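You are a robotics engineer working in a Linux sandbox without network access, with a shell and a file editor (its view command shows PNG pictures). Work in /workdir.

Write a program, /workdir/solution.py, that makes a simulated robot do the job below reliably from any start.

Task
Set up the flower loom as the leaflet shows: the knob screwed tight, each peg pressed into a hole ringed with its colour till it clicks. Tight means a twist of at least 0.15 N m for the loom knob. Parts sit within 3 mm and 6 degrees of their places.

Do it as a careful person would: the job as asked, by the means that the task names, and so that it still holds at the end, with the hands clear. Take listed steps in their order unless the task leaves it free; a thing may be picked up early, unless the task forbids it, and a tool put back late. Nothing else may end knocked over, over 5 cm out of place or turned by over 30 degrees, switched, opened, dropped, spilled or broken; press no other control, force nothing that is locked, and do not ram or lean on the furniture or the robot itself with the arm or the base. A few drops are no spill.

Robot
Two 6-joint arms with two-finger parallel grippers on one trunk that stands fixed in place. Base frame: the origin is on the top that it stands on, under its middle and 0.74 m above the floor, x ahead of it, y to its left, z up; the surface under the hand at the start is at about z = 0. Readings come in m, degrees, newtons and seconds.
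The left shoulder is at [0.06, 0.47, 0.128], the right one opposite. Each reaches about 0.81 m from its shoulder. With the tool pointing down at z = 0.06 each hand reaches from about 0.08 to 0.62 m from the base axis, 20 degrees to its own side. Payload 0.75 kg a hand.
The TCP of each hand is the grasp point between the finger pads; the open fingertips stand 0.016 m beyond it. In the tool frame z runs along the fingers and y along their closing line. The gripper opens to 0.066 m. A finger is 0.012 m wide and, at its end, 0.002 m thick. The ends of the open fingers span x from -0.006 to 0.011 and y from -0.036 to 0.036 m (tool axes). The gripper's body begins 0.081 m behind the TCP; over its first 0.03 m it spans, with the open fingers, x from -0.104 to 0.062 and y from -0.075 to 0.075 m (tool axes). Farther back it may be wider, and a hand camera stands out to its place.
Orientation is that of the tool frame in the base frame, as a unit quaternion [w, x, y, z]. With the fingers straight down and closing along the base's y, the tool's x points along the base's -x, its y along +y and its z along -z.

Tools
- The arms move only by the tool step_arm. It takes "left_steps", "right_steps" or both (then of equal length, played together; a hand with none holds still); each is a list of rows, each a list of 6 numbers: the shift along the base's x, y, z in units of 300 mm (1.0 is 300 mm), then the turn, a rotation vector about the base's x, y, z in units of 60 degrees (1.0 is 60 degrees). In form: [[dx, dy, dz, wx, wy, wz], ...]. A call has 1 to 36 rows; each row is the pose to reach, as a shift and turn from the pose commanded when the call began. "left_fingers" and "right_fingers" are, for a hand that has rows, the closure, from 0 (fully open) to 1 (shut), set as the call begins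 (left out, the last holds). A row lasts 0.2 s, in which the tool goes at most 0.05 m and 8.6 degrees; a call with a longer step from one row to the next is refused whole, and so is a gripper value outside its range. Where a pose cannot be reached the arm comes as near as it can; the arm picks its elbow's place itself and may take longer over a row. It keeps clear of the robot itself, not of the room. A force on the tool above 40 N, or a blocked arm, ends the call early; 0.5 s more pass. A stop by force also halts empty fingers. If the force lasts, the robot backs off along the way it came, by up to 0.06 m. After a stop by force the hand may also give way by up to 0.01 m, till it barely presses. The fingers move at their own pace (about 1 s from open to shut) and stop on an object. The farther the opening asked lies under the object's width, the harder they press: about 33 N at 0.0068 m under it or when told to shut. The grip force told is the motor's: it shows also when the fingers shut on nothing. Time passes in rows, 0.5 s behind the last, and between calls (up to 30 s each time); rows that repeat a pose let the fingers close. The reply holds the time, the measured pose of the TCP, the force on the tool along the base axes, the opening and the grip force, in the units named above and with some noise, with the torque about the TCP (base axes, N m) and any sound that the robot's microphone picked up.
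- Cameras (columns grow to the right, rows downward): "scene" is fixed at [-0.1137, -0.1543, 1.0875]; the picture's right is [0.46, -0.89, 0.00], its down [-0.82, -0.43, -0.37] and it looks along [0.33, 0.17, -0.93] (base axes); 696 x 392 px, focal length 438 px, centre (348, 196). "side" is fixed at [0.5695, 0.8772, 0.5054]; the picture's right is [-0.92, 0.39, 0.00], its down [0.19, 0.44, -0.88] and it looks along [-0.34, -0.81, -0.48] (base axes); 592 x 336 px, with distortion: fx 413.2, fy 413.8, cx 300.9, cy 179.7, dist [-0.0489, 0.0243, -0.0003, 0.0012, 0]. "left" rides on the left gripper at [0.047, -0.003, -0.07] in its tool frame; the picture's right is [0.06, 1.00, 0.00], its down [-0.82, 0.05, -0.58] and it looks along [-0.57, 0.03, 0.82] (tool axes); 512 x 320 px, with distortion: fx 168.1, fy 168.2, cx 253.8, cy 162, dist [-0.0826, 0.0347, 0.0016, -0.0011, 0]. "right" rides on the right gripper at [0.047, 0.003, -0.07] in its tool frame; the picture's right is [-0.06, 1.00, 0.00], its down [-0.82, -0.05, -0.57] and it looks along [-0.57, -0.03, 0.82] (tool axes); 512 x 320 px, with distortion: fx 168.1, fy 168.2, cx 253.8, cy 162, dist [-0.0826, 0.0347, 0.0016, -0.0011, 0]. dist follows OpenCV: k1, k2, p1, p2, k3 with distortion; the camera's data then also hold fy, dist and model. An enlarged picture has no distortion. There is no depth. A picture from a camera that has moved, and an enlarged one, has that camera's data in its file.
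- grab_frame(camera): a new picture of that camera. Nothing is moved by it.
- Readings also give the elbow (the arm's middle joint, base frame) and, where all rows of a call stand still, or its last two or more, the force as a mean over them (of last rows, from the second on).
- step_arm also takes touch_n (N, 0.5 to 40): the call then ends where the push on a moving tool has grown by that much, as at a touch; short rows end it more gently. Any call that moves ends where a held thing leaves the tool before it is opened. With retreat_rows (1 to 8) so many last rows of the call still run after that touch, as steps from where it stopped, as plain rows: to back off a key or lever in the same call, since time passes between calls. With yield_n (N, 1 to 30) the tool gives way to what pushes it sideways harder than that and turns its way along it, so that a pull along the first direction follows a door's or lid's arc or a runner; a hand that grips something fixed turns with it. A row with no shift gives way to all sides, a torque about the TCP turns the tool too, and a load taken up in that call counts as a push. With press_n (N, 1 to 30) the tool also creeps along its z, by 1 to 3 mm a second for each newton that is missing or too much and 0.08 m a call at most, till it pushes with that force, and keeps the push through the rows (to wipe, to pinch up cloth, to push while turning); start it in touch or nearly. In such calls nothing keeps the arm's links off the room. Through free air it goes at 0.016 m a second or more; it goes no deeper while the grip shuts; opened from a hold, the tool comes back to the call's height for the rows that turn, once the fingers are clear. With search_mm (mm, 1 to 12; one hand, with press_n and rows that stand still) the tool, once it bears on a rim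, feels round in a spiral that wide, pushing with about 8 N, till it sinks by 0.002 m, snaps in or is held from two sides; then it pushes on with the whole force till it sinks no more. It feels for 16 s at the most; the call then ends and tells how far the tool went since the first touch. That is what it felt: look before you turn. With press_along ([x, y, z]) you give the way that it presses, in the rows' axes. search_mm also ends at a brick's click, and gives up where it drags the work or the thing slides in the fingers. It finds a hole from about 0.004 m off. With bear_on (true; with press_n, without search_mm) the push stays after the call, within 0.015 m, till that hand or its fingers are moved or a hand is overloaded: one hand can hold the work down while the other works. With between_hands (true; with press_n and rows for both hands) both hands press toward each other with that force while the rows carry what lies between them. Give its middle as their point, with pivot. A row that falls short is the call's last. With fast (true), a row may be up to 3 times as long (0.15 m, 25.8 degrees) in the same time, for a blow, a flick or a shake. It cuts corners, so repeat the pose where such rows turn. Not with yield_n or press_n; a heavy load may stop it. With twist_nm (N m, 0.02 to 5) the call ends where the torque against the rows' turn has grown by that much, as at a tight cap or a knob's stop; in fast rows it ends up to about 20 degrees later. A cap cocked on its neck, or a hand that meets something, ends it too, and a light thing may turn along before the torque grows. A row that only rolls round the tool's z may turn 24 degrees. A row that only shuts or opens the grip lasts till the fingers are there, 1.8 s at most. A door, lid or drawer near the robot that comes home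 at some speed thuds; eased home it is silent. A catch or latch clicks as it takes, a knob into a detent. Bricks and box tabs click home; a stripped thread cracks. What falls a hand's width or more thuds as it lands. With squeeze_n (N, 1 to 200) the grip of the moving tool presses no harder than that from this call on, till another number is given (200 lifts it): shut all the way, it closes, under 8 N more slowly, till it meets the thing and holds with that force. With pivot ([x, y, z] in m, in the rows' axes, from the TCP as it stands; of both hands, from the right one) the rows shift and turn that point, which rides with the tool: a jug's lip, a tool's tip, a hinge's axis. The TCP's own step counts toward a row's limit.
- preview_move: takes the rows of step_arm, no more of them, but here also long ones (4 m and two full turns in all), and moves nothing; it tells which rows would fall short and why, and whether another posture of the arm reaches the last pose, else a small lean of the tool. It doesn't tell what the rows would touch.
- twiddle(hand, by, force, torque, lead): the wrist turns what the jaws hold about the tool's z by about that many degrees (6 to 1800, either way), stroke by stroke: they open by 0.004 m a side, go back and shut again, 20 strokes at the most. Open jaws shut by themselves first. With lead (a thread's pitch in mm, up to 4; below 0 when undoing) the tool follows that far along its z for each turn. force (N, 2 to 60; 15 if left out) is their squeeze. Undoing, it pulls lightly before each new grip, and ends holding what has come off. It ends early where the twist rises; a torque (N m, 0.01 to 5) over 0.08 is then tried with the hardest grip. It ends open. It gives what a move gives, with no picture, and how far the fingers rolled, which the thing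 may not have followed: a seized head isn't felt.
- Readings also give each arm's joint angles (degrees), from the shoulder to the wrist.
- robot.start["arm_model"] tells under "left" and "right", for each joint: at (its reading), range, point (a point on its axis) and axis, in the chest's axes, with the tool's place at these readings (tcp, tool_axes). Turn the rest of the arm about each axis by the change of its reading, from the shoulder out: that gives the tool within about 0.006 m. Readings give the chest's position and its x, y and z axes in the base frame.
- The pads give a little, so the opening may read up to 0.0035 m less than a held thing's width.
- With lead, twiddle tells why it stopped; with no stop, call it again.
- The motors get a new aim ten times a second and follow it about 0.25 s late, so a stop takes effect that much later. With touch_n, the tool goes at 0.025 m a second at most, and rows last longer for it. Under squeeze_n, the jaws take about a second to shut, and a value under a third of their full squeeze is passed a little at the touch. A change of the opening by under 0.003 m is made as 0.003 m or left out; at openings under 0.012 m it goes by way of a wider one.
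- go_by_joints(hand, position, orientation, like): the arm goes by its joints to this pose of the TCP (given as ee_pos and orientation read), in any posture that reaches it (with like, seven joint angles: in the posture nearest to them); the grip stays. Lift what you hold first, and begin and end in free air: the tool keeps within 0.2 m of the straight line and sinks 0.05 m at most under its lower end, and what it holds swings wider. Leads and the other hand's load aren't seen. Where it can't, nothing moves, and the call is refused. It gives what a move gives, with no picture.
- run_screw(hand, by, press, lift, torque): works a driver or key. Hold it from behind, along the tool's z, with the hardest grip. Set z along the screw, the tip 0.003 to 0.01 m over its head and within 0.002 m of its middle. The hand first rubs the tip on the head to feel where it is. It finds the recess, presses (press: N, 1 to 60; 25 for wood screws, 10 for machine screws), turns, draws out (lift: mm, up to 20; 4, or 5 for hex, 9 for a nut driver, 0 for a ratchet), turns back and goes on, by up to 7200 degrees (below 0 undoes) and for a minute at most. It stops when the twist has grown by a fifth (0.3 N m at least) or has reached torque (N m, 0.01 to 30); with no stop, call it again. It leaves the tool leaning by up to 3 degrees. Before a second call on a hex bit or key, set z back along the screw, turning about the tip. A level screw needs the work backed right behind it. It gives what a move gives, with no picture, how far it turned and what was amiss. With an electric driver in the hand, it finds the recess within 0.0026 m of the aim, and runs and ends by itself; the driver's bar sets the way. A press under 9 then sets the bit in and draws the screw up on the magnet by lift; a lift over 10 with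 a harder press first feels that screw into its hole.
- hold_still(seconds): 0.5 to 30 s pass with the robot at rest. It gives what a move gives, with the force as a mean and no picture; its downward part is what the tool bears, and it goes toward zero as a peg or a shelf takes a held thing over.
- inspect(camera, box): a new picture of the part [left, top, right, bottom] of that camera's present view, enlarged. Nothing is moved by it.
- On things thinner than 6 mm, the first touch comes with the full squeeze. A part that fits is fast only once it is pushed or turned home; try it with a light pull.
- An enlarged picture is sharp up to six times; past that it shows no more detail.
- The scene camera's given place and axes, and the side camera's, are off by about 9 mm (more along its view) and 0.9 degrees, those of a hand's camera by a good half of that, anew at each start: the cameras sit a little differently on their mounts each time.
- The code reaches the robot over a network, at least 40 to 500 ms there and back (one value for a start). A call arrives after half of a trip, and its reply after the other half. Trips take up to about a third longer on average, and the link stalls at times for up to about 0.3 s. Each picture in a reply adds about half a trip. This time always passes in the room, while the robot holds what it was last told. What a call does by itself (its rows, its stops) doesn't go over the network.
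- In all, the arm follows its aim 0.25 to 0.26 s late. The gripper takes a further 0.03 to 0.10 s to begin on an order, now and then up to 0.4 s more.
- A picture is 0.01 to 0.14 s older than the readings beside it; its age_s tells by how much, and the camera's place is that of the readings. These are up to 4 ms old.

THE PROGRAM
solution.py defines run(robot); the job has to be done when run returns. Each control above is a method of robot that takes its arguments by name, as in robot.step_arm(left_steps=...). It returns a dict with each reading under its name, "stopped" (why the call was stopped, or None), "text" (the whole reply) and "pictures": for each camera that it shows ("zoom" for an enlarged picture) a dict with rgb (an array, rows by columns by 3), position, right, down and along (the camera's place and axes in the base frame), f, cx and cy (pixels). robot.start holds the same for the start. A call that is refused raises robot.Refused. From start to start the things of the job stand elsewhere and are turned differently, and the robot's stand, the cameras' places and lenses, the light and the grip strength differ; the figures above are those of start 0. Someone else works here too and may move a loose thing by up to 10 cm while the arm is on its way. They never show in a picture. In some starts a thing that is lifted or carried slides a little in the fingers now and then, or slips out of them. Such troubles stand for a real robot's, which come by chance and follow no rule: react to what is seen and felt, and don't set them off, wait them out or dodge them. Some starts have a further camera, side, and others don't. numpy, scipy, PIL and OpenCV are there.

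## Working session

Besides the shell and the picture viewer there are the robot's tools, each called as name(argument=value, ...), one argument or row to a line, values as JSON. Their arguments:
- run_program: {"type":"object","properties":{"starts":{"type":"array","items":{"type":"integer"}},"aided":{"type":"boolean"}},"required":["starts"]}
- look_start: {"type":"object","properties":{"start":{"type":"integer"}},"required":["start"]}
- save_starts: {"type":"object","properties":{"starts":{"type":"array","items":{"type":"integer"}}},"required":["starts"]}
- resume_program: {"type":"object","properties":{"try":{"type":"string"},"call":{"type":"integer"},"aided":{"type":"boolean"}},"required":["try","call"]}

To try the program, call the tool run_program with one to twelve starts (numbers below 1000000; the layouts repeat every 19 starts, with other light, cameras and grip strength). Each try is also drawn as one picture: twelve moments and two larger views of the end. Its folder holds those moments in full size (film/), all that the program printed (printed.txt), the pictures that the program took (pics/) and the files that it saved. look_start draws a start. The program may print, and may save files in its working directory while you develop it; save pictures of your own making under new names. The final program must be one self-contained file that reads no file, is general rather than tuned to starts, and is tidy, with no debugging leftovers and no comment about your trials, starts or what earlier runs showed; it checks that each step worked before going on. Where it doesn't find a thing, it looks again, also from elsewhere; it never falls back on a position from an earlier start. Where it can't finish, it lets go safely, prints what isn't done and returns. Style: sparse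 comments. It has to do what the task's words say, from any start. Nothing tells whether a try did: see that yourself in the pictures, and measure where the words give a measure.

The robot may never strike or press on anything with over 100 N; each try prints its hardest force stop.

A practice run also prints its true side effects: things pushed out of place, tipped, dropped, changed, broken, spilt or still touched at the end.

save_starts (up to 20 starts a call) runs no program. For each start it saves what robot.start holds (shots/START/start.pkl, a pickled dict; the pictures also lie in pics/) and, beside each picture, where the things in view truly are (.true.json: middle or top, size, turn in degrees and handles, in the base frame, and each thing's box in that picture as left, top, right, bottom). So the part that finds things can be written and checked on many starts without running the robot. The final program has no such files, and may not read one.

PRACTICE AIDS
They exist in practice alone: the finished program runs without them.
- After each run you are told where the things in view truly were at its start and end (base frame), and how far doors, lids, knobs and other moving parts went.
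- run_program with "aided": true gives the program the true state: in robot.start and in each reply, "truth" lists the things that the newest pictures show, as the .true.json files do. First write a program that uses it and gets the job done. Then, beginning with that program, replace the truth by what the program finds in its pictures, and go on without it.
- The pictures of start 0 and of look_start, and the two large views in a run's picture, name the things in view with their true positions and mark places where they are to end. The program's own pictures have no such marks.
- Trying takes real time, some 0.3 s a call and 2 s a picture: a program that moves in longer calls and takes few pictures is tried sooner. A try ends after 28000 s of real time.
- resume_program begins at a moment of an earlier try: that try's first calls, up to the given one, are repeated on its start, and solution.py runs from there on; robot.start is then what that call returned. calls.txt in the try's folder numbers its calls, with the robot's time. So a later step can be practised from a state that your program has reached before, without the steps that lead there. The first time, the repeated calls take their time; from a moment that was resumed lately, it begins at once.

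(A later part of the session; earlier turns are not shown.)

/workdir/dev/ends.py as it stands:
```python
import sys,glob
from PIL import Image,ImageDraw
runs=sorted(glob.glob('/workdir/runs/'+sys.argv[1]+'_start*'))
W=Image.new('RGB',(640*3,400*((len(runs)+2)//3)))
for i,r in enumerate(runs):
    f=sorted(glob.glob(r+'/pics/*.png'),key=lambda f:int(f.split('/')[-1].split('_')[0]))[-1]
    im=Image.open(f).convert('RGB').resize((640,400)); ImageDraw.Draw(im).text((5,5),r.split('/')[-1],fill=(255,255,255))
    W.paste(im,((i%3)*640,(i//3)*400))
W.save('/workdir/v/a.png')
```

run_program(
  starts=[108,109,110,111,112,113],
)

```text
start 108: the program ran to its end; ended at 1818 s after 951 calls; force stops 0; side effects: none; picture: runs/070_start108/film.png
truly, at the start (base frame, m): loom base middle [0.337, 0.032, 0.035], turned -73.0 degrees; loom ring middle [0.418, 0.324, 0.013], turned -90.0 degrees; loom disc middle [0.404, -0.179, 0.021], turned 108.0 degrees; loom knob middle [0.437, -0.294, 0.016], turned -18.0 degrees; loom peg middle [0.06, -0.185, 0.006], turned 37.0 degrees; loom peg middle [0.429, 0.44, 0.008], turned 23.0 degrees; loom peg middle [0.184, 0.308, 0.006], turned 25.0 degrees; loom peg middle [0.321, -0.382, 0.011], turned -136.0 degrees; loom peg middle [0.299, 0.206, 0.008], turned -138.0 degrees; loom peg middle [0.33, -0.339, 0.012], turned -72.0 degrees; loom peg middle [0.352, -0.387, 0.01], turned -13.0 degrees; loom peg middle [0.311, 0.373, 0.012], turned -7.0 degrees; loom peg middle [0.117, 0.24, 0.006], turned 174.0 degrees; loom peg middle [0.323, -0.288, 0.012], turned 145.0 degrees; loom peg middle [0.202, 0.365, 0.006], turned 99.0 degrees; loom peg middle [0.123, -0.181, 0.006], turned 49.0 degrees
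truly, at the end (base frame, m): loom base middle [0.331, 0.039, 0.035], turned -74.0 degrees; loom ring middle [0.331, 0.039, 0.035], turned -164.0 degrees; loom disc middle [0.331, 0.039, 0.043], turned 106.0 degrees; loom knob middle [0.331, 0.039, 0.068], turned -113.0 degrees; loom peg middle [0.31, 0.111, 0.055], turned -59.0 degrees; loom peg middle [0.396, 0.003, 0.055], turned 44.0 degrees; loom peg middle [0.403, 0.059, 0.055], turned 56.0 degrees; loom peg middle [0.368, 0.104, 0.055], turned -40.0 degrees; loom peg middle [0.351, -0.033, 0.055], turned 27.0 degrees; loom peg middle [0.265, 0.076, 0.055], turned -51.0 degrees; loom peg middle [0.259, 0.019, 0.055], turned -95.0 degrees; loom peg middle [0.294, -0.026, 0.055], turned 52.0 degrees; loom peg middle [0.298, 0.013, 0.055], turned 74.0 degrees; loom peg middle [0.337, 0.082, 0.055], turned -41.0 degrees; loom peg middle [0.358, 0.006, 0.055], turned -159.0 degrees; loom peg middle [0.374, 0.034, 0.055], turned -110.0 degrees
The loom is set up.

start 109: the program ran to its end; ended at 2409 s after 1036 calls; force stops 0; side effects: none; picture: runs/070_start109/film.png
truly, at the start (base frame, m): loom base middle [0.293, -0.04, 0.035], turned -23.0 degrees; loom ring middle [0.361, 0.265, 0.013], turned -88.0 degrees; loom disc middle [0.403, -0.292, 0.021], turned 179.0 degrees; loom knob middle [0.323, -0.426, 0.016], turned 0.0 degrees; loom peg middle [0.124, -0.268, 0.006], turned -169.0 degrees; loom peg middle [0.253, 0.31, 0.012], turned -172.0 degrees; loom peg middle [0.15, 0.154, 0.006], turned 33.0 degrees; loom peg middle [0.283, -0.326, 0.012], turned -17.0 degrees; loom peg middle [0.271, 0.372, 0.01], turned 156.0 degrees; loom peg middle [0.32, -0.281, 0.012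], turned -46.0 degrees; loom peg middle [0.276, -0.441, 0.012], turned -137.0 degrees; loom peg middle [0.236, 0.165, 0.012], turned 73.0 degrees; loom peg middle [0.141, 0.242, 0.006], turned 44.0 degrees; loom peg middle [0.269, -0.275, 0.012], turned -115.0 degrees; loom peg middle [0.35, 0.384, 0.006], turned -18.0 degrees; loom peg middle [0.088, -0.214, 0.006], turned -138.0 degrees
truly, at the end (base frame, m): loom base middle [0.288, -0.041, 0.035], turned -25.0 degrees; loom ring middle [0.287, -0.041, 0.035], turned -115.0 degrees; loom disc middle [0.287, -0.041, 0.043], turned -115.0 degrees; loom knob middle [0.288, -0.041, 0.068], turned 25.0 degrees; loom peg middle [0.319, 0.027, 0.055], turned -72.0 degrees; loom peg middle [0.312, -0.112, 0.055], turned 131.0 degrees; loom peg middle [0.355, -0.073, 0.055], turned -71.0 degrees; loom peg middle [0.217, -0.066, 0.055], turned -64.0 degrees; loom peg middle [0.255, -0.109, 0.055], turned 49.0 degrees; loom peg middle [0.262, 0.03, 0.055], turned -73.0 degrees; loom peg middle [0.219, -0.009, 0.055], turned -61.0 degrees; loom peg middle [0.357, -0.016, 0.055], turned 42.0 degrees; loom peg middle [0.33, -0.043, 0.055], turned -177.0 degrees; loom peg middle [0.258, -0.009, 0.055], turned -80.0 degrees; loom peg middle [0.285, -0.084, 0.055], turned 57.0 degrees; loom peg middle [0.319, -0.012, 0.055], turned -51.0 degrees
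The loom is set up.

start 110: the program ran to its end; ended at 2059 s after 956 calls; force stops 0; side effects: none; picture: runs/070_start110/film.png
truly, at the start (base frame, m): loom base middle [0.396, 0.019, 0.035], turned 111.0 degrees; loom ring middle [0.465, 0.356, 0.013], turned 17.0 degrees; loom disc middle [0.384, -0.256, 0.021], turned -54.0 degrees; loom knob middle [0.322, -0.377, 0.016], turned -78.0 degrees; loom peg middle [0.058, -0.178, 0.006], turned -146.0 degrees; loom peg middle [0.241, 0.434, 0.009], turned 114.0 degrees; loom peg middle [0.23, 0.203, 0.006], turned -87.0 degrees; loom peg middle [0.216, -0.396, 0.01], turned -121.0 degrees; loom peg middle [0.353, 0.209, 0.01], turned -118.0 degrees; loom peg middle [0.464, -0.365, 0.012], turned -167.0 degrees; loom peg middle [0.286, -0.173, 0.008], turned 17.0 degrees; loom peg middle [0.263, 0.281, 0.012], turned 0.0 degrees; loom peg middle [0.134, 0.199, 0.006], turned -49.0 degrees; loom peg middle [0.524, -0.197, 0.006], turned 4.0 degrees; loom peg middle [0.284, 0.248, 0.032], turned -90.0 degrees; loom peg middle [0.1, -0.227, 0.006], turned 165.0 degrees
truly, at the end (base frame, m): loom base middle [0.395, 0.021, 0.035], turned 109.0 degrees; loom ring middle [0.395, 0.02, 0.035], turned 19.0 degrees; loom disc middle [0.396, 0.021, 0.043], turned -71.0 degrees; loom knob middle [0.395, 0.021, 0.068], turned -43.0 degrees; loom peg middle [0.466, 0.045, 0.055], turned -44.0 degrees; loom peg middle [0.362, -0.047, 0.055], turned 67.0 degrees; loom peg middle [0.42, -0.05, 0.055], turned 82.0 degrees; loom peg middle [0.428, 0.088, 0.055], turned -60.0 degrees; loom peg middle [0.324, -0.004, 0.055], turned 59.0 degrees; loom peg middle [0.328, 0.053, 0.055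], turned -135.0 degrees; loom peg middle [0.371, 0.091, 0.055], turned -175.0 degrees; loom peg middle [0.462, -0.012, 0.055], turned 81.0 degrees; loom peg middle [0.424, -0.011, 0.055], turned 43.0 degrees; loom peg middle [0.398, 0.064, 0.055], turned 52.0 degrees; loom peg middle [0.367, 0.053, 0.055], turned 36.0 degrees; loom peg middle [0.353, 0.023, 0.055], turned -39.0 degrees
The loom is set up.

start 111: the program ran to its end; ended at 2022 s after 1067 calls; force stops 0; side effects: none; picture: runs/070_start111/film.png
truly, at the start (base frame, m): loom base middle [0.219, -0.01, 0.035], turned -115.0 degrees; loom ring middle [0.376, 0.256, 0.013], turned -87.0 degrees; loom disc middle [0.381, -0.302, 0.021], turned -90.0 degrees; loom knob middle [0.258, -0.25, 0.016], turned 31.0 degrees; loom peg middle [0.054, -0.28, 0.006], turned -110.0 degrees; loom peg middle [0.221, 0.167, 0.011], turned -50.0 degrees; loom peg middle [0.164, 0.19, 0.006], turned 88.0 degrees; loom peg middle [0.336, -0.448, 0.01], turned -25.0 degrees; loom peg middle [0.158, 0.352, 0.008], turned 166.0 degrees; loom peg middle [0.268, -0.295, 0.012], turned 7.0 degrees; loom peg middle [0.294, -0.306, 0.012], turned -130.0 degrees; loom peg middle [0.287, 0.383, 0.008], turned 106.0 degrees; loom peg middle [0.043, 0.207, 0.006], turned -100.0 degrees; loom peg middle [0.212, 0.296, 0.012], turned -11.0 degrees; loom peg middle [0.158, -0.372, 0.007], turned -157.0 degrees; loom peg middle [0.467, -0.266, 0.01], turned -82.0 degrees
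truly, at the end (base frame, m): loom base middle [0.218, -0.011, 0.035], turned -116.0 degrees; loom ring middle [0.218, -0.012, 0.035], turned -116.0 degrees; loom disc middle [0.218, -0.011, 0.043], turned -26.0 degrees; loom knob middle [0.218, -0.011, 0.068], turned 37.0 degrees; loom peg middle [0.15, 0.021, 0.055], turned -78.0 degrees; loom peg middle [0.243, -0.082, 0.055], turned 54.0 degrees; loom peg middle [0.286, -0.044, 0.055], turned 26.0 degrees; loom peg middle [0.289, 0.013, 0.055], turned -17.0 degrees; loom peg middle [0.185, -0.079, 0.055], turned 37.0 degrees; loom peg middle [0.193, 0.059, 0.055], turned -57.0 degrees; loom peg middle [0.25, 0.056, 0.055], turned -76.0 degrees; loom peg middle [0.147, -0.037, 0.055], turned -88.0 degrees; loom peg middle [0.175, -0.009, 0.055], turned 18.0 degrees; loom peg middle [0.251, 0.017, 0.055], turned -117.0 degrees; loom peg middle [0.216, -0.054, 0.055], turned 83.0 degrees; loom peg middle [0.19, 0.021, 0.055], turned -86.0 degrees
Could not put on the disc this time: the loom is not where it was.
The loom is set up.

start 112: the program ran to its end; ended at 1967 s after 950 calls; force stops 0; side effects: none; picture: runs/070_start112/film.png
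truly, at the start (base frame, m): loom base middle [0.269, 0.017, 0.035], turned 54.0 degrees; loom ring middle [0.43, 0.318, 0.013], turned -92.0 degrees; loom disc middle [0.438, -0.226, 0.021], turned -179.0 degrees; loom knob middle [0.31, -0.258, 0.016], turned 86.0 degrees; loom peg middle [0.204, -0.25, 0.006], turned -1.0 degrees; loom peg middle [0.282, 0.212, 0.01], turned -62.0 degrees; loom peg middle [0.204, 0.344, 0.006], turned -179.0 degrees; loom peg middle [0.371, -0.335, 0.012], turned 67.0 degrees; loom peg middle [0.219, 0.432, 0.006], turned 119.0 degrees; loom peg middle [0.311, -0.388, 0.012], turned 83.0 degrees; loom peg middle [0.341, -0.199, 0.012], turned 110.0 degrees; loom peg middle [0.266, 0.278, 0.012], turned 2.0 degrees; loom peg middle [0.209, 0.238, 0.006], turned 164.0 degrees; loom peg middle [0.203, -0.347, 0.006], turned -164.0 degrees; loom peg middle [0.25, 0.425, 0.012], turned 77.0 degrees; loom peg middle [0.175, -0.191, 0.006], turned -168.0 degrees
truly, at the end (base frame, m): loom base middle [0.269, 0.021, 0.035], turned 53.0 degrees; loom ring middle [0.269, 0.02, 0.035], turned -128.0 degrees; loom disc middle [0.269, 0.021, 0.043], turned -127.0 degrees; loom knob middle [0.269, 0.021, 0.068], turned 147.0 degrees; loom peg middle [0.314, 0.08, 0.055], turned 102.0 degrees; loom peg middle [0.279, -0.054, 0.055], turned 47.0 degrees; loom peg middle [0.223, -0.039, 0.055], turned 169.0 degrees; loom peg middle [0.259, 0.095, 0.055], turned -71.0 degrees; loom peg middle [0.328, -0.025, 0.055], turned 135.0 degrees; loom peg middle [0.194, 0.011, 0.055], turned -76.0 degrees; loom peg middle [0.209, 0.066, 0.055], turned -78.0 degrees; loom peg middle [0.343, 0.03, 0.055], turned -25.0 degrees; loom peg middle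 [0.227, 0.032, 0.055], turned 95.0 degrees; loom peg middle [0.247, 0.058, 0.055], turned -99.0 degrees; loom peg middle [0.258, -0.021, 0.055], turned 15.0 degrees; loom peg middle [0.306, 0.043, 0.055], turned -59.0 degrees
The loom is set up.

start 113: the program ran to its end; ended at 1873 s after 1015 calls; force stops 0; side effects: none; picture: runs/070_start113/film.png
truly, at the start (base frame, m): loom base middle [0.344, -0.053, 0.035], turned 12.0 degrees; loom ring middle [0.493, 0.261, 0.013], turned 12.0 degrees; loom disc middle [0.436, -0.315, 0.021], turned -116.0 degrees; loom knob middle [0.44, -0.44, 0.016], turned -88.0 degrees; loom peg middle [0.092, -0.262, 0.006], turned -145.0 degrees; loom peg middle [0.317, 0.274, 0.012], turned -7.0 degrees; loom peg middle [0.124, 0.272, 0.006], turned 105.0 degrees; loom peg middle [0.326, -0.343, 0.012], turned 50.0 degrees; loom peg middle [0.342, 0.216, 0.012], turned 56.0 degrees; loom peg middle [0.305, -0.27, 0.011], turned 168.0 degrees; loom peg middle [0.525, -0.425, 0.01], turned -132.0 degrees; loom peg middle [0.357, 0.125, 0.012], turned 90.0 degrees; loom peg middle [0.124, 0.11, 0.006], turned -167.0 degrees; loom peg middle [0.338, -0.287, 0.012], turned -10.0 degrees; loom peg middle [0.296, 0.151, 0.032], turned -89.0 degrees; loom peg middle [0.177, -0.342, 0.006], turned -109.0 degrees
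truly, at the end (base frame, m): loom base middle [0.338, -0.058, 0.035], turned 10.0 degrees; loom ring middle [0.338, -0.058, 0.035], turned 10.0 degrees; loom disc middle [0.338, -0.058, 0.043], turned -79.0 degrees; loom knob middle [0.338, -0.058, 0.068], turned -53.0 degrees; loom peg middle [0.264, -0.071, 0.055], turned -65.0 degrees; loom peg middle [0.295, -0.119, 0.055], turned 66.0 degrees; loom peg middle [0.411, -0.044, 0.055], turned 58.0 degrees; loom peg middle [0.276, -0.015, 0.055], turned -54.0 degrees; loom peg middle [0.351, -0.132, 0.055], turned 38.0 degrees; loom peg middle [0.38, 0.004, 0.055], turned -20.0 degrees; loom peg middle [0.324, 0.016, 0.055], turned 129.0 degrees; loom peg middle [0.399, -0.101, 0.055], turned 17.0 degrees; loom peg middle [0.302, -0.081, 0.055], turned 65.0 degrees; loom peg middle [0.347, -0.016, 0.055], turned -48.0 degrees; loom peg middle [0.314, -0.022, 0.055], turned 32.0 degrees; loom peg middle [0.38, -0.067, 0.055], turned -48.0 degrees
Could not put on the disc this time: the right arm was stopped: stopped in row 5 (right hand): the held thing left the tool; the commanded pose is now the measured one.
Could not clear the right hand this time: the disc slipped out of the right hand.
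The loom is set up.
```

```bash
cd /workdir && md5sum solution.py dev/final_v3.py && python3 dev/ends.py 070
```

```text
c35692cd730c3879b38884892c444dc3  solution.py
c35692cd730c3879b38884892c444dc3  dev/final_v3.py
```

View /workdir/v/a.png

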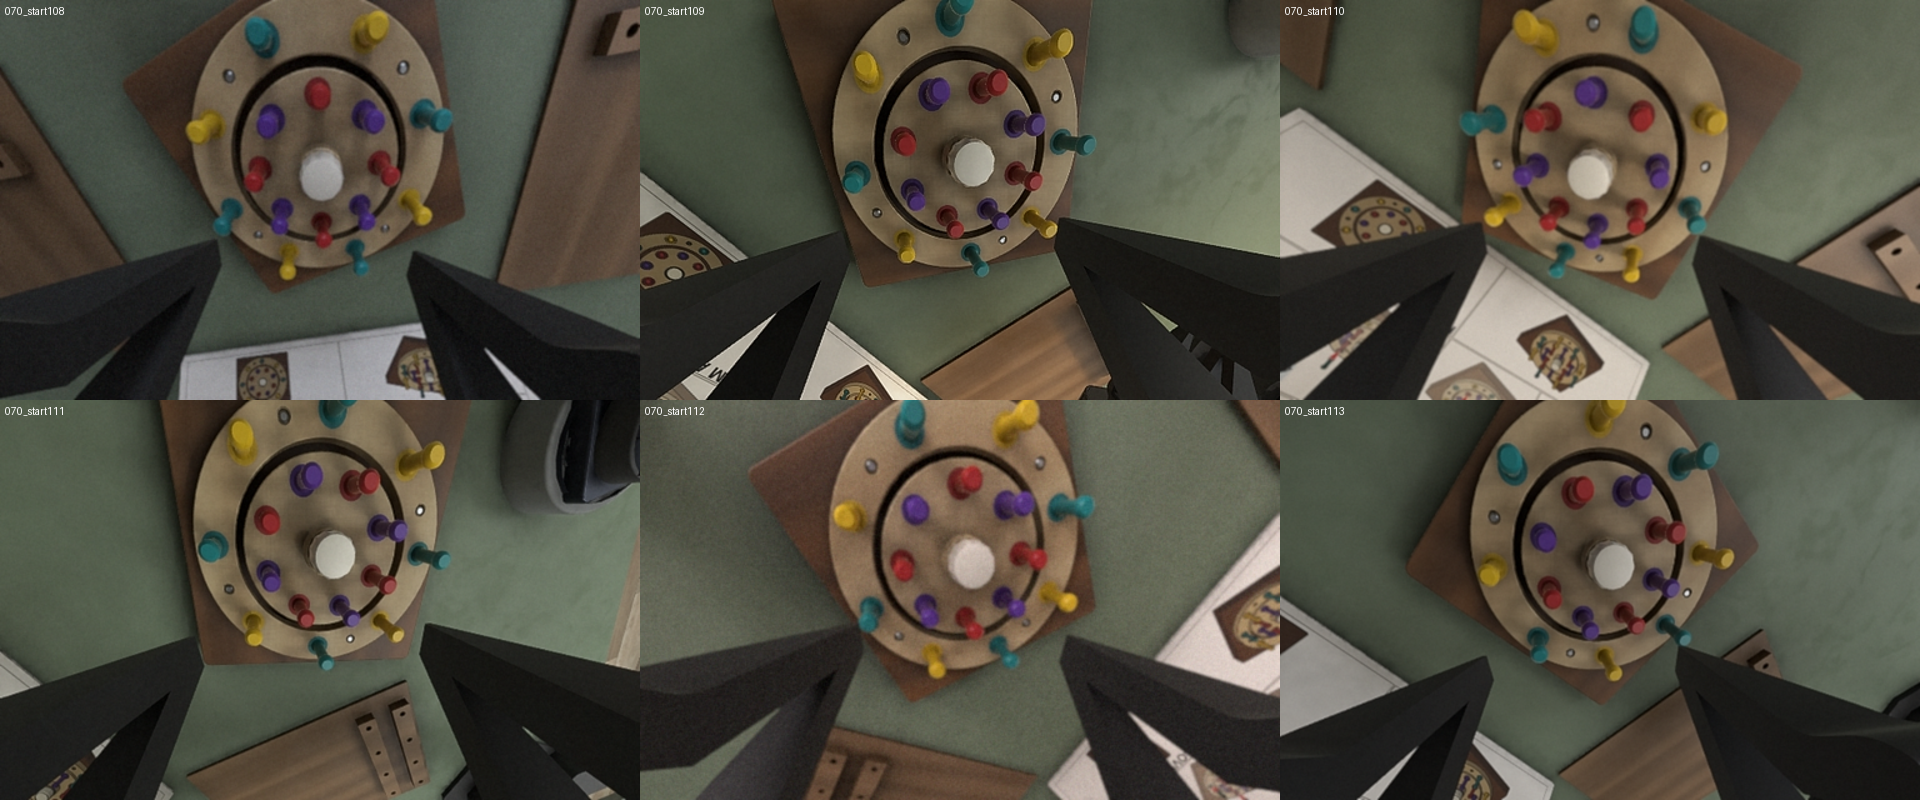

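run_program(
  starts=[114,134,122,119,31415,654321],
)

```text
start 114: the program ran to its end; ended at 2166 s after 1020 calls; force stops 0; side effects: none; picture: runs/071_start114/film.png
truly, at the start (base frame, m): loom base middle [0.306, 0.009, 0.035], turned -107.0 degrees; loom ring middle [0.418, 0.292, 0.013], turned 171.0 degrees; loom disc middle [0.4, -0.213, 0.021], turned -15.0 degrees; loom knob middle [0.462, -0.316, 0.016], turned 44.0 degrees; loom peg middle [0.174, -0.169, 0.006], turned 8.0 degrees; loom peg middle [0.428, 0.431, 0.01], turned -55.0 degrees; loom peg middle [0.13, 0.282, 0.006], turned -138.0 degrees; loom peg middle [0.377, -0.304, 0.012], turned -106.0 degrees; loom peg middle [0.375, 0.434, 0.009], turned 58.0 degrees; loom peg middle [0.261, -0.24, 0.012], turned -6.0 degrees; loom peg middle [0.347, -0.419, 0.006], turned 78.0 degrees; loom peg middle [0.242, 0.208, 0.006], turned -2.0 degrees; loom peg middle [0.139, 0.202, 0.006], turned 10.0 degrees; loom peg middle [0.31, -0.303, 0.012], turned -13.0 degrees; loom peg middle [0.305, 0.246, 0.012], turned -180.0 degrees; loom peg middle [0.091, -0.226, 0.006], turned 129.0 degrees
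truly, at the end (base frame, m): loom base middle [0.305, 0.011, 0.035], turned -107.0 degrees; loom ring middle [0.305, 0.01, 0.035], turned 163.0 degrees; loom disc middle [0.304, 0.01, 0.043], turned -17.0 degrees; loom knob middle [0.305, 0.011, 0.068], turned 90.0 degrees; loom peg middle [0.326, 0.082, 0.055], turned -39.0 degrees; loom peg middle [0.238, -0.025, 0.055], turned -147.0 degrees; loom peg middle [0.376, -0.012, 0.055], turned 59.0 degrees; loom peg middle [0.371, 0.046, 0.055], turned -28.0 degrees; loom peg middle [0.283, -0.062, 0.055], turned 27.0 degrees; loom peg middle [0.269, 0.076, 0.055], turned -22.0 degrees; loom peg middle [0.233, 0.032, 0.055], turned 128.0 degrees; loom peg middle [0.339, -0.056, 0.055], turned 28.0 degrees; loom peg middle [0.347, 0.014, 0.055], turned 52.0 degrees; loom peg middle [0.271, 0.038, 0.055], turned -14.0 degrees; loom peg middle [0.309, -0.033, 0.055], turned 56.0 degrees; loom peg middle [0.332, 0.043, 0.055], turned -46.0 degrees
The loom is set up.

start 134: the program ran to its end; ended at 2125 s after 935 calls; force stops 0; side effects: none; picture: runs/071_start134/film.png
truly, at the start (base frame, m): loom base middle [0.293, -0.001, 0.035], turned 27.0 degrees; loom ring middle [0.413, 0.32, 0.013], turned -90.0 degrees; loom disc middle [0.421, -0.233, 0.021], turned -147.0 degrees; loom knob middle [0.24, -0.405, 0.013], turned -12.0 degrees; loom peg middle [0.147, -0.26, 0.006], turned 47.0 degrees; loom peg middle [0.285, 0.207, 0.01], turned -76.0 degrees; loom peg middle [0.202, 0.239, 0.006], turned 165.0 degrees; loom peg middle [0.491, -0.355, 0.012], turned 61.0 degrees; loom peg middle [0.24, 0.392, 0.032], turned -90.0 degrees; loom peg middle [0.255, -0.194, 0.012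], turned 86.0 degrees; loom peg middle [0.5, -0.398, 0.01], turned -84.0 degrees; loom peg middle [0.297, 0.433, 0.009], turned 135.0 degrees; loom peg middle [0.087, 0.202, 0.006], turned -17.0 degrees; loom peg middle [0.325, -0.176, 0.008], turned 100.0 degrees; loom peg middle [0.258, 0.35, 0.03], turned 91.0 degrees; loom peg middle [0.199, -0.29, 0.006], turned 76.0 degrees
truly, at the end (base frame, m): loom base middle [0.293, 0.002, 0.035], turned 27.0 degrees; loom ring middle [0.293, 0.002, 0.035], turned -153.0 degrees; loom disc middle [0.293, 0.002, 0.043], turned -153.0 degrees; loom knob middle [0.293, 0.002, 0.068], turned 63.0 degrees; loom peg middle [0.226, -0.032, 0.055], turned -36.0 degrees; loom peg middle [0.364, -0.022, 0.055], turned 58.0 degrees; loom peg middle [0.327, -0.065, 0.055], turned -22.0 degrees; loom peg middle [0.222, 0.025, 0.055], turned -35.0 degrees; loom peg middle [0.259, 0.068, 0.055], turned 28.0 degrees; loom peg middle [0.316, 0.073, 0.055], turned -83.0 degrees; loom peg middle [0.36, 0.035, 0.055], turned -28.0 degrees; loom peg middle [0.269, -0.07, 0.055], turned 77.0 degrees; loom peg middle [0.265, -0.031, 0.055], turned 75.0 degrees; loom peg middle [0.29, 0.045, 0.055], turned -61.0 degrees; loom peg middle [0.261, 0.03, 0.055], turned -154.0 degrees; loom peg middle [0.336, 0.005, 0.055], turned -64.0 degrees
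The loom is set up.

start 122: the program ran to its end; ended at 1996 s after 1039 calls; force stops 0; side effects: none; picture: runs/071_start122/film.png
truly, at the start (base frame, m): loom base middle [0.389, -0.062, 0.035], turned 10.0 degrees; loom ring middle [0.424, 0.315, 0.013], turned 23.0 degrees; loom disc middle [0.429, -0.314, 0.021], turned 77.0 degrees; loom knob middle [0.359, -0.48, 0.016], turned 153.0 degrees; loom peg middle [0.11, -0.28, 0.006], turned -28.0 degrees; loom peg middle [0.358, 0.178, 0.012], turned 55.0 degrees; loom peg middle [0.116, 0.124, 0.006], turned 116.0 degrees; loom peg middle [0.321, -0.349, 0.012], turned 1.0 degrees; loom peg middle [0.235, 0.335, 0.008], turned 143.0 degrees; loom peg middle [0.5, -0.499, 0.006], turned -83.0 degrees; loom peg middle [0.215, -0.444, 0.006], turned -171.0 degrees; loom peg middle [0.457, 0.11, 0.01], turned -22.0 degrees; loom peg middle [0.168, 0.147, 0.006], turned 98.0 degrees; loom peg middle [0.401, -0.449, 0.012], turned -60.0 degrees; loom peg middle [0.317, 0.164, 0.012], turned -155.0 degrees; loom peg middle [0.174, -0.27, 0.006], turned 56.0 degrees
truly, at the end (base frame, m): loom base middle [0.376, -0.077, 0.035], turned 6.0 degrees; loom ring middle [0.376, -0.077, 0.035], turned 6.0 degrees; loom disc middle [0.376, -0.077, 0.043], turned 96.0 degrees; loom knob middle [0.376, -0.077, 0.068], turned -162.0 degrees; loom peg middle [0.368, -0.002, 0.055], turned -72.0 degrees; loom peg middle [0.329, -0.135, 0.055], turned 18.0 degrees; loom peg middle [0.301, -0.085, 0.055], turned 58.0 degrees; loom peg middle [0.317, -0.03, 0.055], turned -32.0 degrees; loom peg middle [0.384, -0.152, 0.055], turned 56.0 degrees; loom peg middle [0.422, -0.018, 0.055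], turned 72.0 degrees; loom peg middle [0.45, -0.069, 0.055], turned 3.0 degrees; loom peg middle [0.434, -0.124, 0.055], turned 32.0 degrees; loom peg middle [0.338, -0.098, 0.055], turned 46.0 degrees; loom peg middle [0.334, -0.065, 0.055], turned -71.0 degrees; loom peg middle [0.396, -0.115, 0.055], turned 79.0 degrees; loom peg middle [0.388, -0.036, 0.055], turned -68.0 degrees
The loom is set up.

start 119: the program ran to its end; ended at 2173 s after 1052 calls; force stops 0; side effects: none; picture: runs/071_start119/film.png
truly, at the start (base frame, m): loom base middle [0.341, -0.008, 0.035], turned 62.0 degrees; loom ring middle [0.41, 0.351, 0.013], turned -2.0 degrees; loom disc middle [0.375, -0.25, 0.021], turned 97.0 degrees; loom knob middle [0.416, -0.401, 0.014], turned -75.0 degrees; loom peg middle [0.155, -0.195, 0.006], turned 119.0 degrees; loom peg middle [0.249, 0.279, 0.024], turned -88.0 degrees; loom peg middle [0.115, 0.351, 0.006], turned 8.0 degrees; loom peg middle [0.479, -0.262, 0.012], turned -111.0 degrees; loom peg middle [0.27, 0.207, 0.006], turned 172.0 degrees; loom peg middle [0.303, -0.348, 0.012], turned 179.0 degrees; loom peg middle [0.267, -0.217, 0.012], turned -10.0 degrees; loom peg middle [0.267, 0.396, 0.012], turned -9.0 degrees; loom peg middle [0.159, 0.239, 0.006], turned -24.0 degrees; loom peg middle [0.242, -0.183, 0.01], turned -165.0 degrees; loom peg middle [0.291, 0.415, 0.012], turned -125.0 degrees; loom peg middle [0.092, -0.283, 0.006], turned -77.0 degrees
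truly, at the end (base frame, m): loom base middle [0.341, 0.0, 0.035], turned 60.0 degrees; loom ring middle [0.34, 0.0, 0.035], turned -30.0 degrees; loom disc middle [0.341, 0.0, 0.043], turned 150.0 degrees; loom knob middle [0.341, 0.0, 0.068], turned 52.0 degrees; loom peg middle [0.378, 0.065, 0.055], turned -51.0 degrees; loom peg middle [0.268, -0.02, 0.055], turned -15.0 degrees; loom peg middle [0.406, -0.037, 0.055], turned 76.0 degrees; loom peg middle [0.321, 0.072, 0.055], turned -42.0 degrees; loom peg middle [0.303, -0.065, 0.055], turned 71.0 degrees; loom peg middle [0.413, 0.02, 0.055], turned -60.0 degrees; loom peg middle [0.275, 0.037, 0.055], turned -75.0 degrees; loom peg middle [0.36, -0.073, 0.055], turned 66.0 degrees; loom peg middle [0.383, -0.006, 0.055], turned 63.0 degrees; loom peg middle [0.314, 0.034, 0.055], turned -112.0 degrees; loom peg middle [0.335, -0.043, 0.055], turned 67.0 degrees; loom peg middle [0.375, 0.026, 0.055], turned -63.0 degrees
Could not press in red peg 2 this time: the fingers missed the peg.
The loom is set up.

start 31415: the program ran to its end; ended at 2174 s after 1004 calls; force stops 0; side effects: none; picture: runs/071_start31415/film.png
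truly, at the start (base frame, m): loom base middle [0.389, -0.062, 0.035], turned 10.0 degrees; loom ring middle [0.424, 0.315, 0.013], turned 23.0 degrees; loom disc middle [0.429, -0.314, 0.021], turned 77.0 degrees; loom knob middle [0.359, -0.48, 0.016], turned 153.0 degrees; loom peg middle [0.11, -0.28, 0.006], turned -27.0 degrees; loom peg middle [0.358, 0.178, 0.012], turned 55.0 degrees; loom peg middle [0.116, 0.124, 0.006], turned 116.0 degrees; loom peg middle [0.322, -0.349, 0.012], turned 1.0 degrees; loom peg middle [0.235, 0.335, 0.008], turned 143.0 degrees; loom peg middle [0.5, -0.499, 0.006], turned -83.0 degrees; loom peg middle [0.215, -0.444, 0.006], turned -171.0 degrees; loom peg middle [0.457, 0.11, 0.01], turned -22.0 degrees; loom peg middle [0.168, 0.147, 0.006], turned 98.0 degrees; loom peg middle [0.401, -0.448, 0.012], turned -60.0 degrees; loom peg middle [0.316, 0.164, 0.012], turned -155.0 degrees; loom peg middle [0.175, -0.27, 0.006], turned 56.0 degrees
truly, at the end (base frame, m): loom base middle [0.388, -0.06, 0.035], turned 9.0 degrees; loom ring middle [0.388, -0.06, 0.035], turned 9.0 degrees; loom disc middle [0.388, -0.06, 0.043], turned 99.0 degrees; loom knob middle [0.388, -0.06, 0.068], turned -160.0 degrees; loom peg middle [0.377, 0.014, 0.055], turned -63.0 degrees; loom peg middle [0.344, -0.12, 0.055], turned 22.0 degrees; loom peg middle [0.4, -0.134, 0.055], turned 44.0 degrees; loom peg middle [0.328, -0.016, 0.055], turned -47.0 degrees; loom peg middle [0.314, -0.071, 0.055], turned 67.0 degrees; loom peg middle [0.432, 0.001, 0.055], turned 53.0 degrees; loom peg middle [0.462, -0.048, 0.055], turned -37.0 degrees; loom peg middle [0.449, -0.104, 0.055], turned 32.0 degrees; loom peg middle [0.352, -0.082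, 0.055], turned 60.0 degrees; loom peg middle [0.346, -0.05, 0.055], turned -94.0 degrees; loom peg middle [0.411, -0.096, 0.055], turned 57.0 degrees; loom peg middle [0.398, -0.018, 0.055], turned -23.0 degrees
The loom is set up.

start 654321: the program ran to its end; ended at 2381 s after 1131 calls; force stops 0; side effects: none; picture: runs/071_start654321/film.png
truly, at the start (base frame, m): loom base middle [0.344, -0.053, 0.035], turned 12.0 degrees; loom ring middle [0.493, 0.261, 0.013], turned 12.0 degrees; loom disc middle [0.436, -0.315, 0.021], turned -116.0 degrees; loom knob middle [0.44, -0.44, 0.016], turned -88.0 degrees; loom peg middle [0.092, -0.262, 0.006], turned -145.0 degrees; loom peg middle [0.317, 0.274, 0.012], turned -7.0 degrees; loom peg middle [0.124, 0.272, 0.006], turned 105.0 degrees; loom peg middle [0.326, -0.343, 0.012], turned 50.0 degrees; loom peg middle [0.342, 0.216, 0.012], turned 56.0 degrees; loom peg middle [0.305, -0.27, 0.011], turned 168.0 degrees; loom peg middle [0.525, -0.425, 0.01], turned -132.0 degrees; loom peg middle [0.357, 0.125, 0.012], turned 90.0 degrees; loom peg middle [0.124, 0.11, 0.006], turned -167.0 degrees; loom peg middle [0.338, -0.287, 0.012], turned -10.0 degrees; loom peg middle [0.296, 0.151, 0.032], turned -89.0 degrees; loom peg middle [0.177, -0.342, 0.006], turned -109.0 degrees
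truly, at the end (base frame, m): loom base middle [0.345, -0.046, 0.035], turned 12.0 degrees; loom ring middle [0.345, -0.046, 0.035], turned 12.0 degrees; loom disc middle [0.345, -0.045, 0.043], turned -78.0 degrees; loom knob middle [0.345, -0.046, 0.068], turned -37.0 degrees; loom peg middle [0.418, -0.03, 0.055], turned -46.0 degrees; loom peg middle [0.303, -0.108, 0.055], turned 66.0 degrees; loom peg middle [0.36, -0.119, 0.055], turned 40.0 degrees; loom peg middle [0.282, -0.004, 0.055], turned -83.0 degrees; loom peg middle [0.271, -0.061, 0.055], turned 29.0 degrees; loom peg middle [0.385, 0.017, 0.055], turned -20.0 degrees; loom peg middle [0.329, 0.028, 0.055], turned 111.0 degrees; loom peg middle [0.407, -0.087, 0.055], turned -6.0 degrees; loom peg middle [0.31, -0.07, 0.055], turned 47.0 degrees; loom peg middle [0.353, -0.003, 0.055], turned -47.0 degrees; loom peg middle [0.321, -0.01, 0.055], turned 34.0 degrees; loom peg middle [0.387, -0.053, 0.055], turned -69.0 degrees
Could not put on the ring this time: the left arm was stopped: stopped in row 7 (left hand): the held thing left the tool; the commanded pose is now the measured one.
Could not clear the left hand this time: the ring slipped out of the left hand.
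Could not put on the disc this time: the right arm was stopped: stopped in row 7 (right hand): the held thing left the tool; the commanded pose is now the measured one.
Could not clear the right hand this time: the disc slipped out of the right hand.
The loom is set up.
```

```bash
cd /workdir && md5sum solution.py dev/final_v3.py && python3 dev/ends.py 071; grep -n "#" solution.py | grep -v "# -----" | cut -c1-150; grep -n -i "truth\|start [0-9]\|trial\|debug" solution.py
```

```text
c35692cd730c3879b38884892c444dc3  solution.py
c35692cd730c3879b38884892c444dc3  dev/final_v3.py
141:# Each colour by u and v, the logarithms of red and of blue over green.
1243:# Places of the hand, with its turn and its lean, from which an arm sees its half of the table.
1248:# The hands keep out of this part of the table till the leaflet has been seen.
1501:# Where to aim, beside the place that was seen, in one attempt after the other.
2144:        # The soft wrist lets the pin slip away from the arm as it touches, so it comes in a little short.
128:            trial = misses(x + step * scales)
129:            if trial @ trial < r @ r:
134:        x, r, damping = x + step * scales, trial, damping / 4
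```

View /workdir/v/a.png

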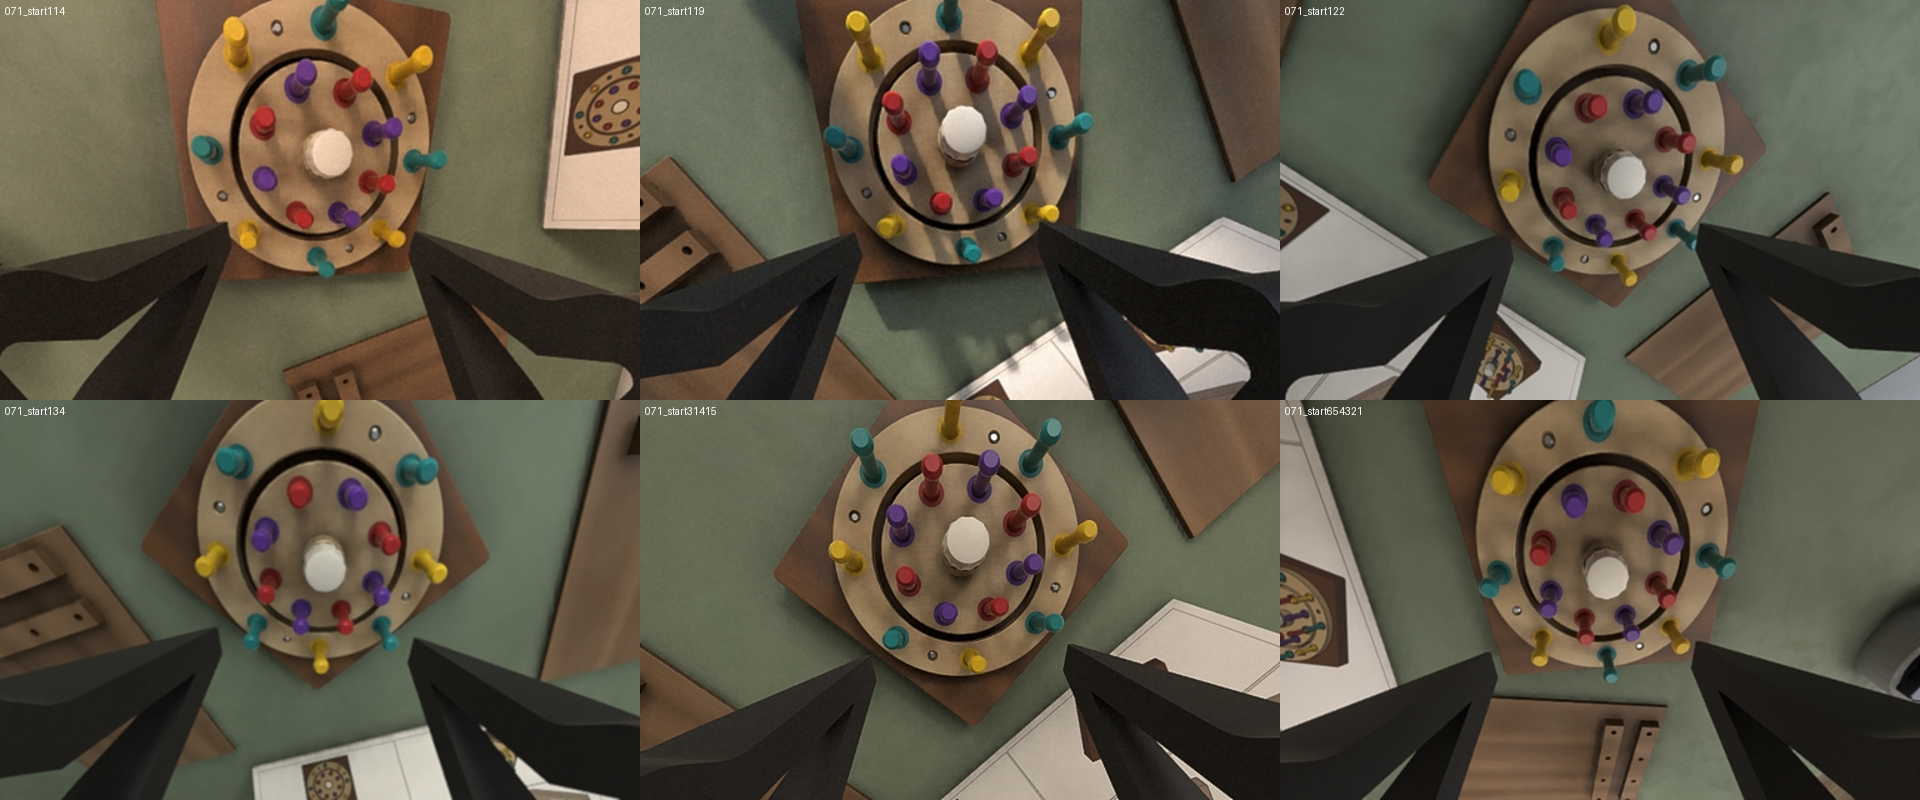

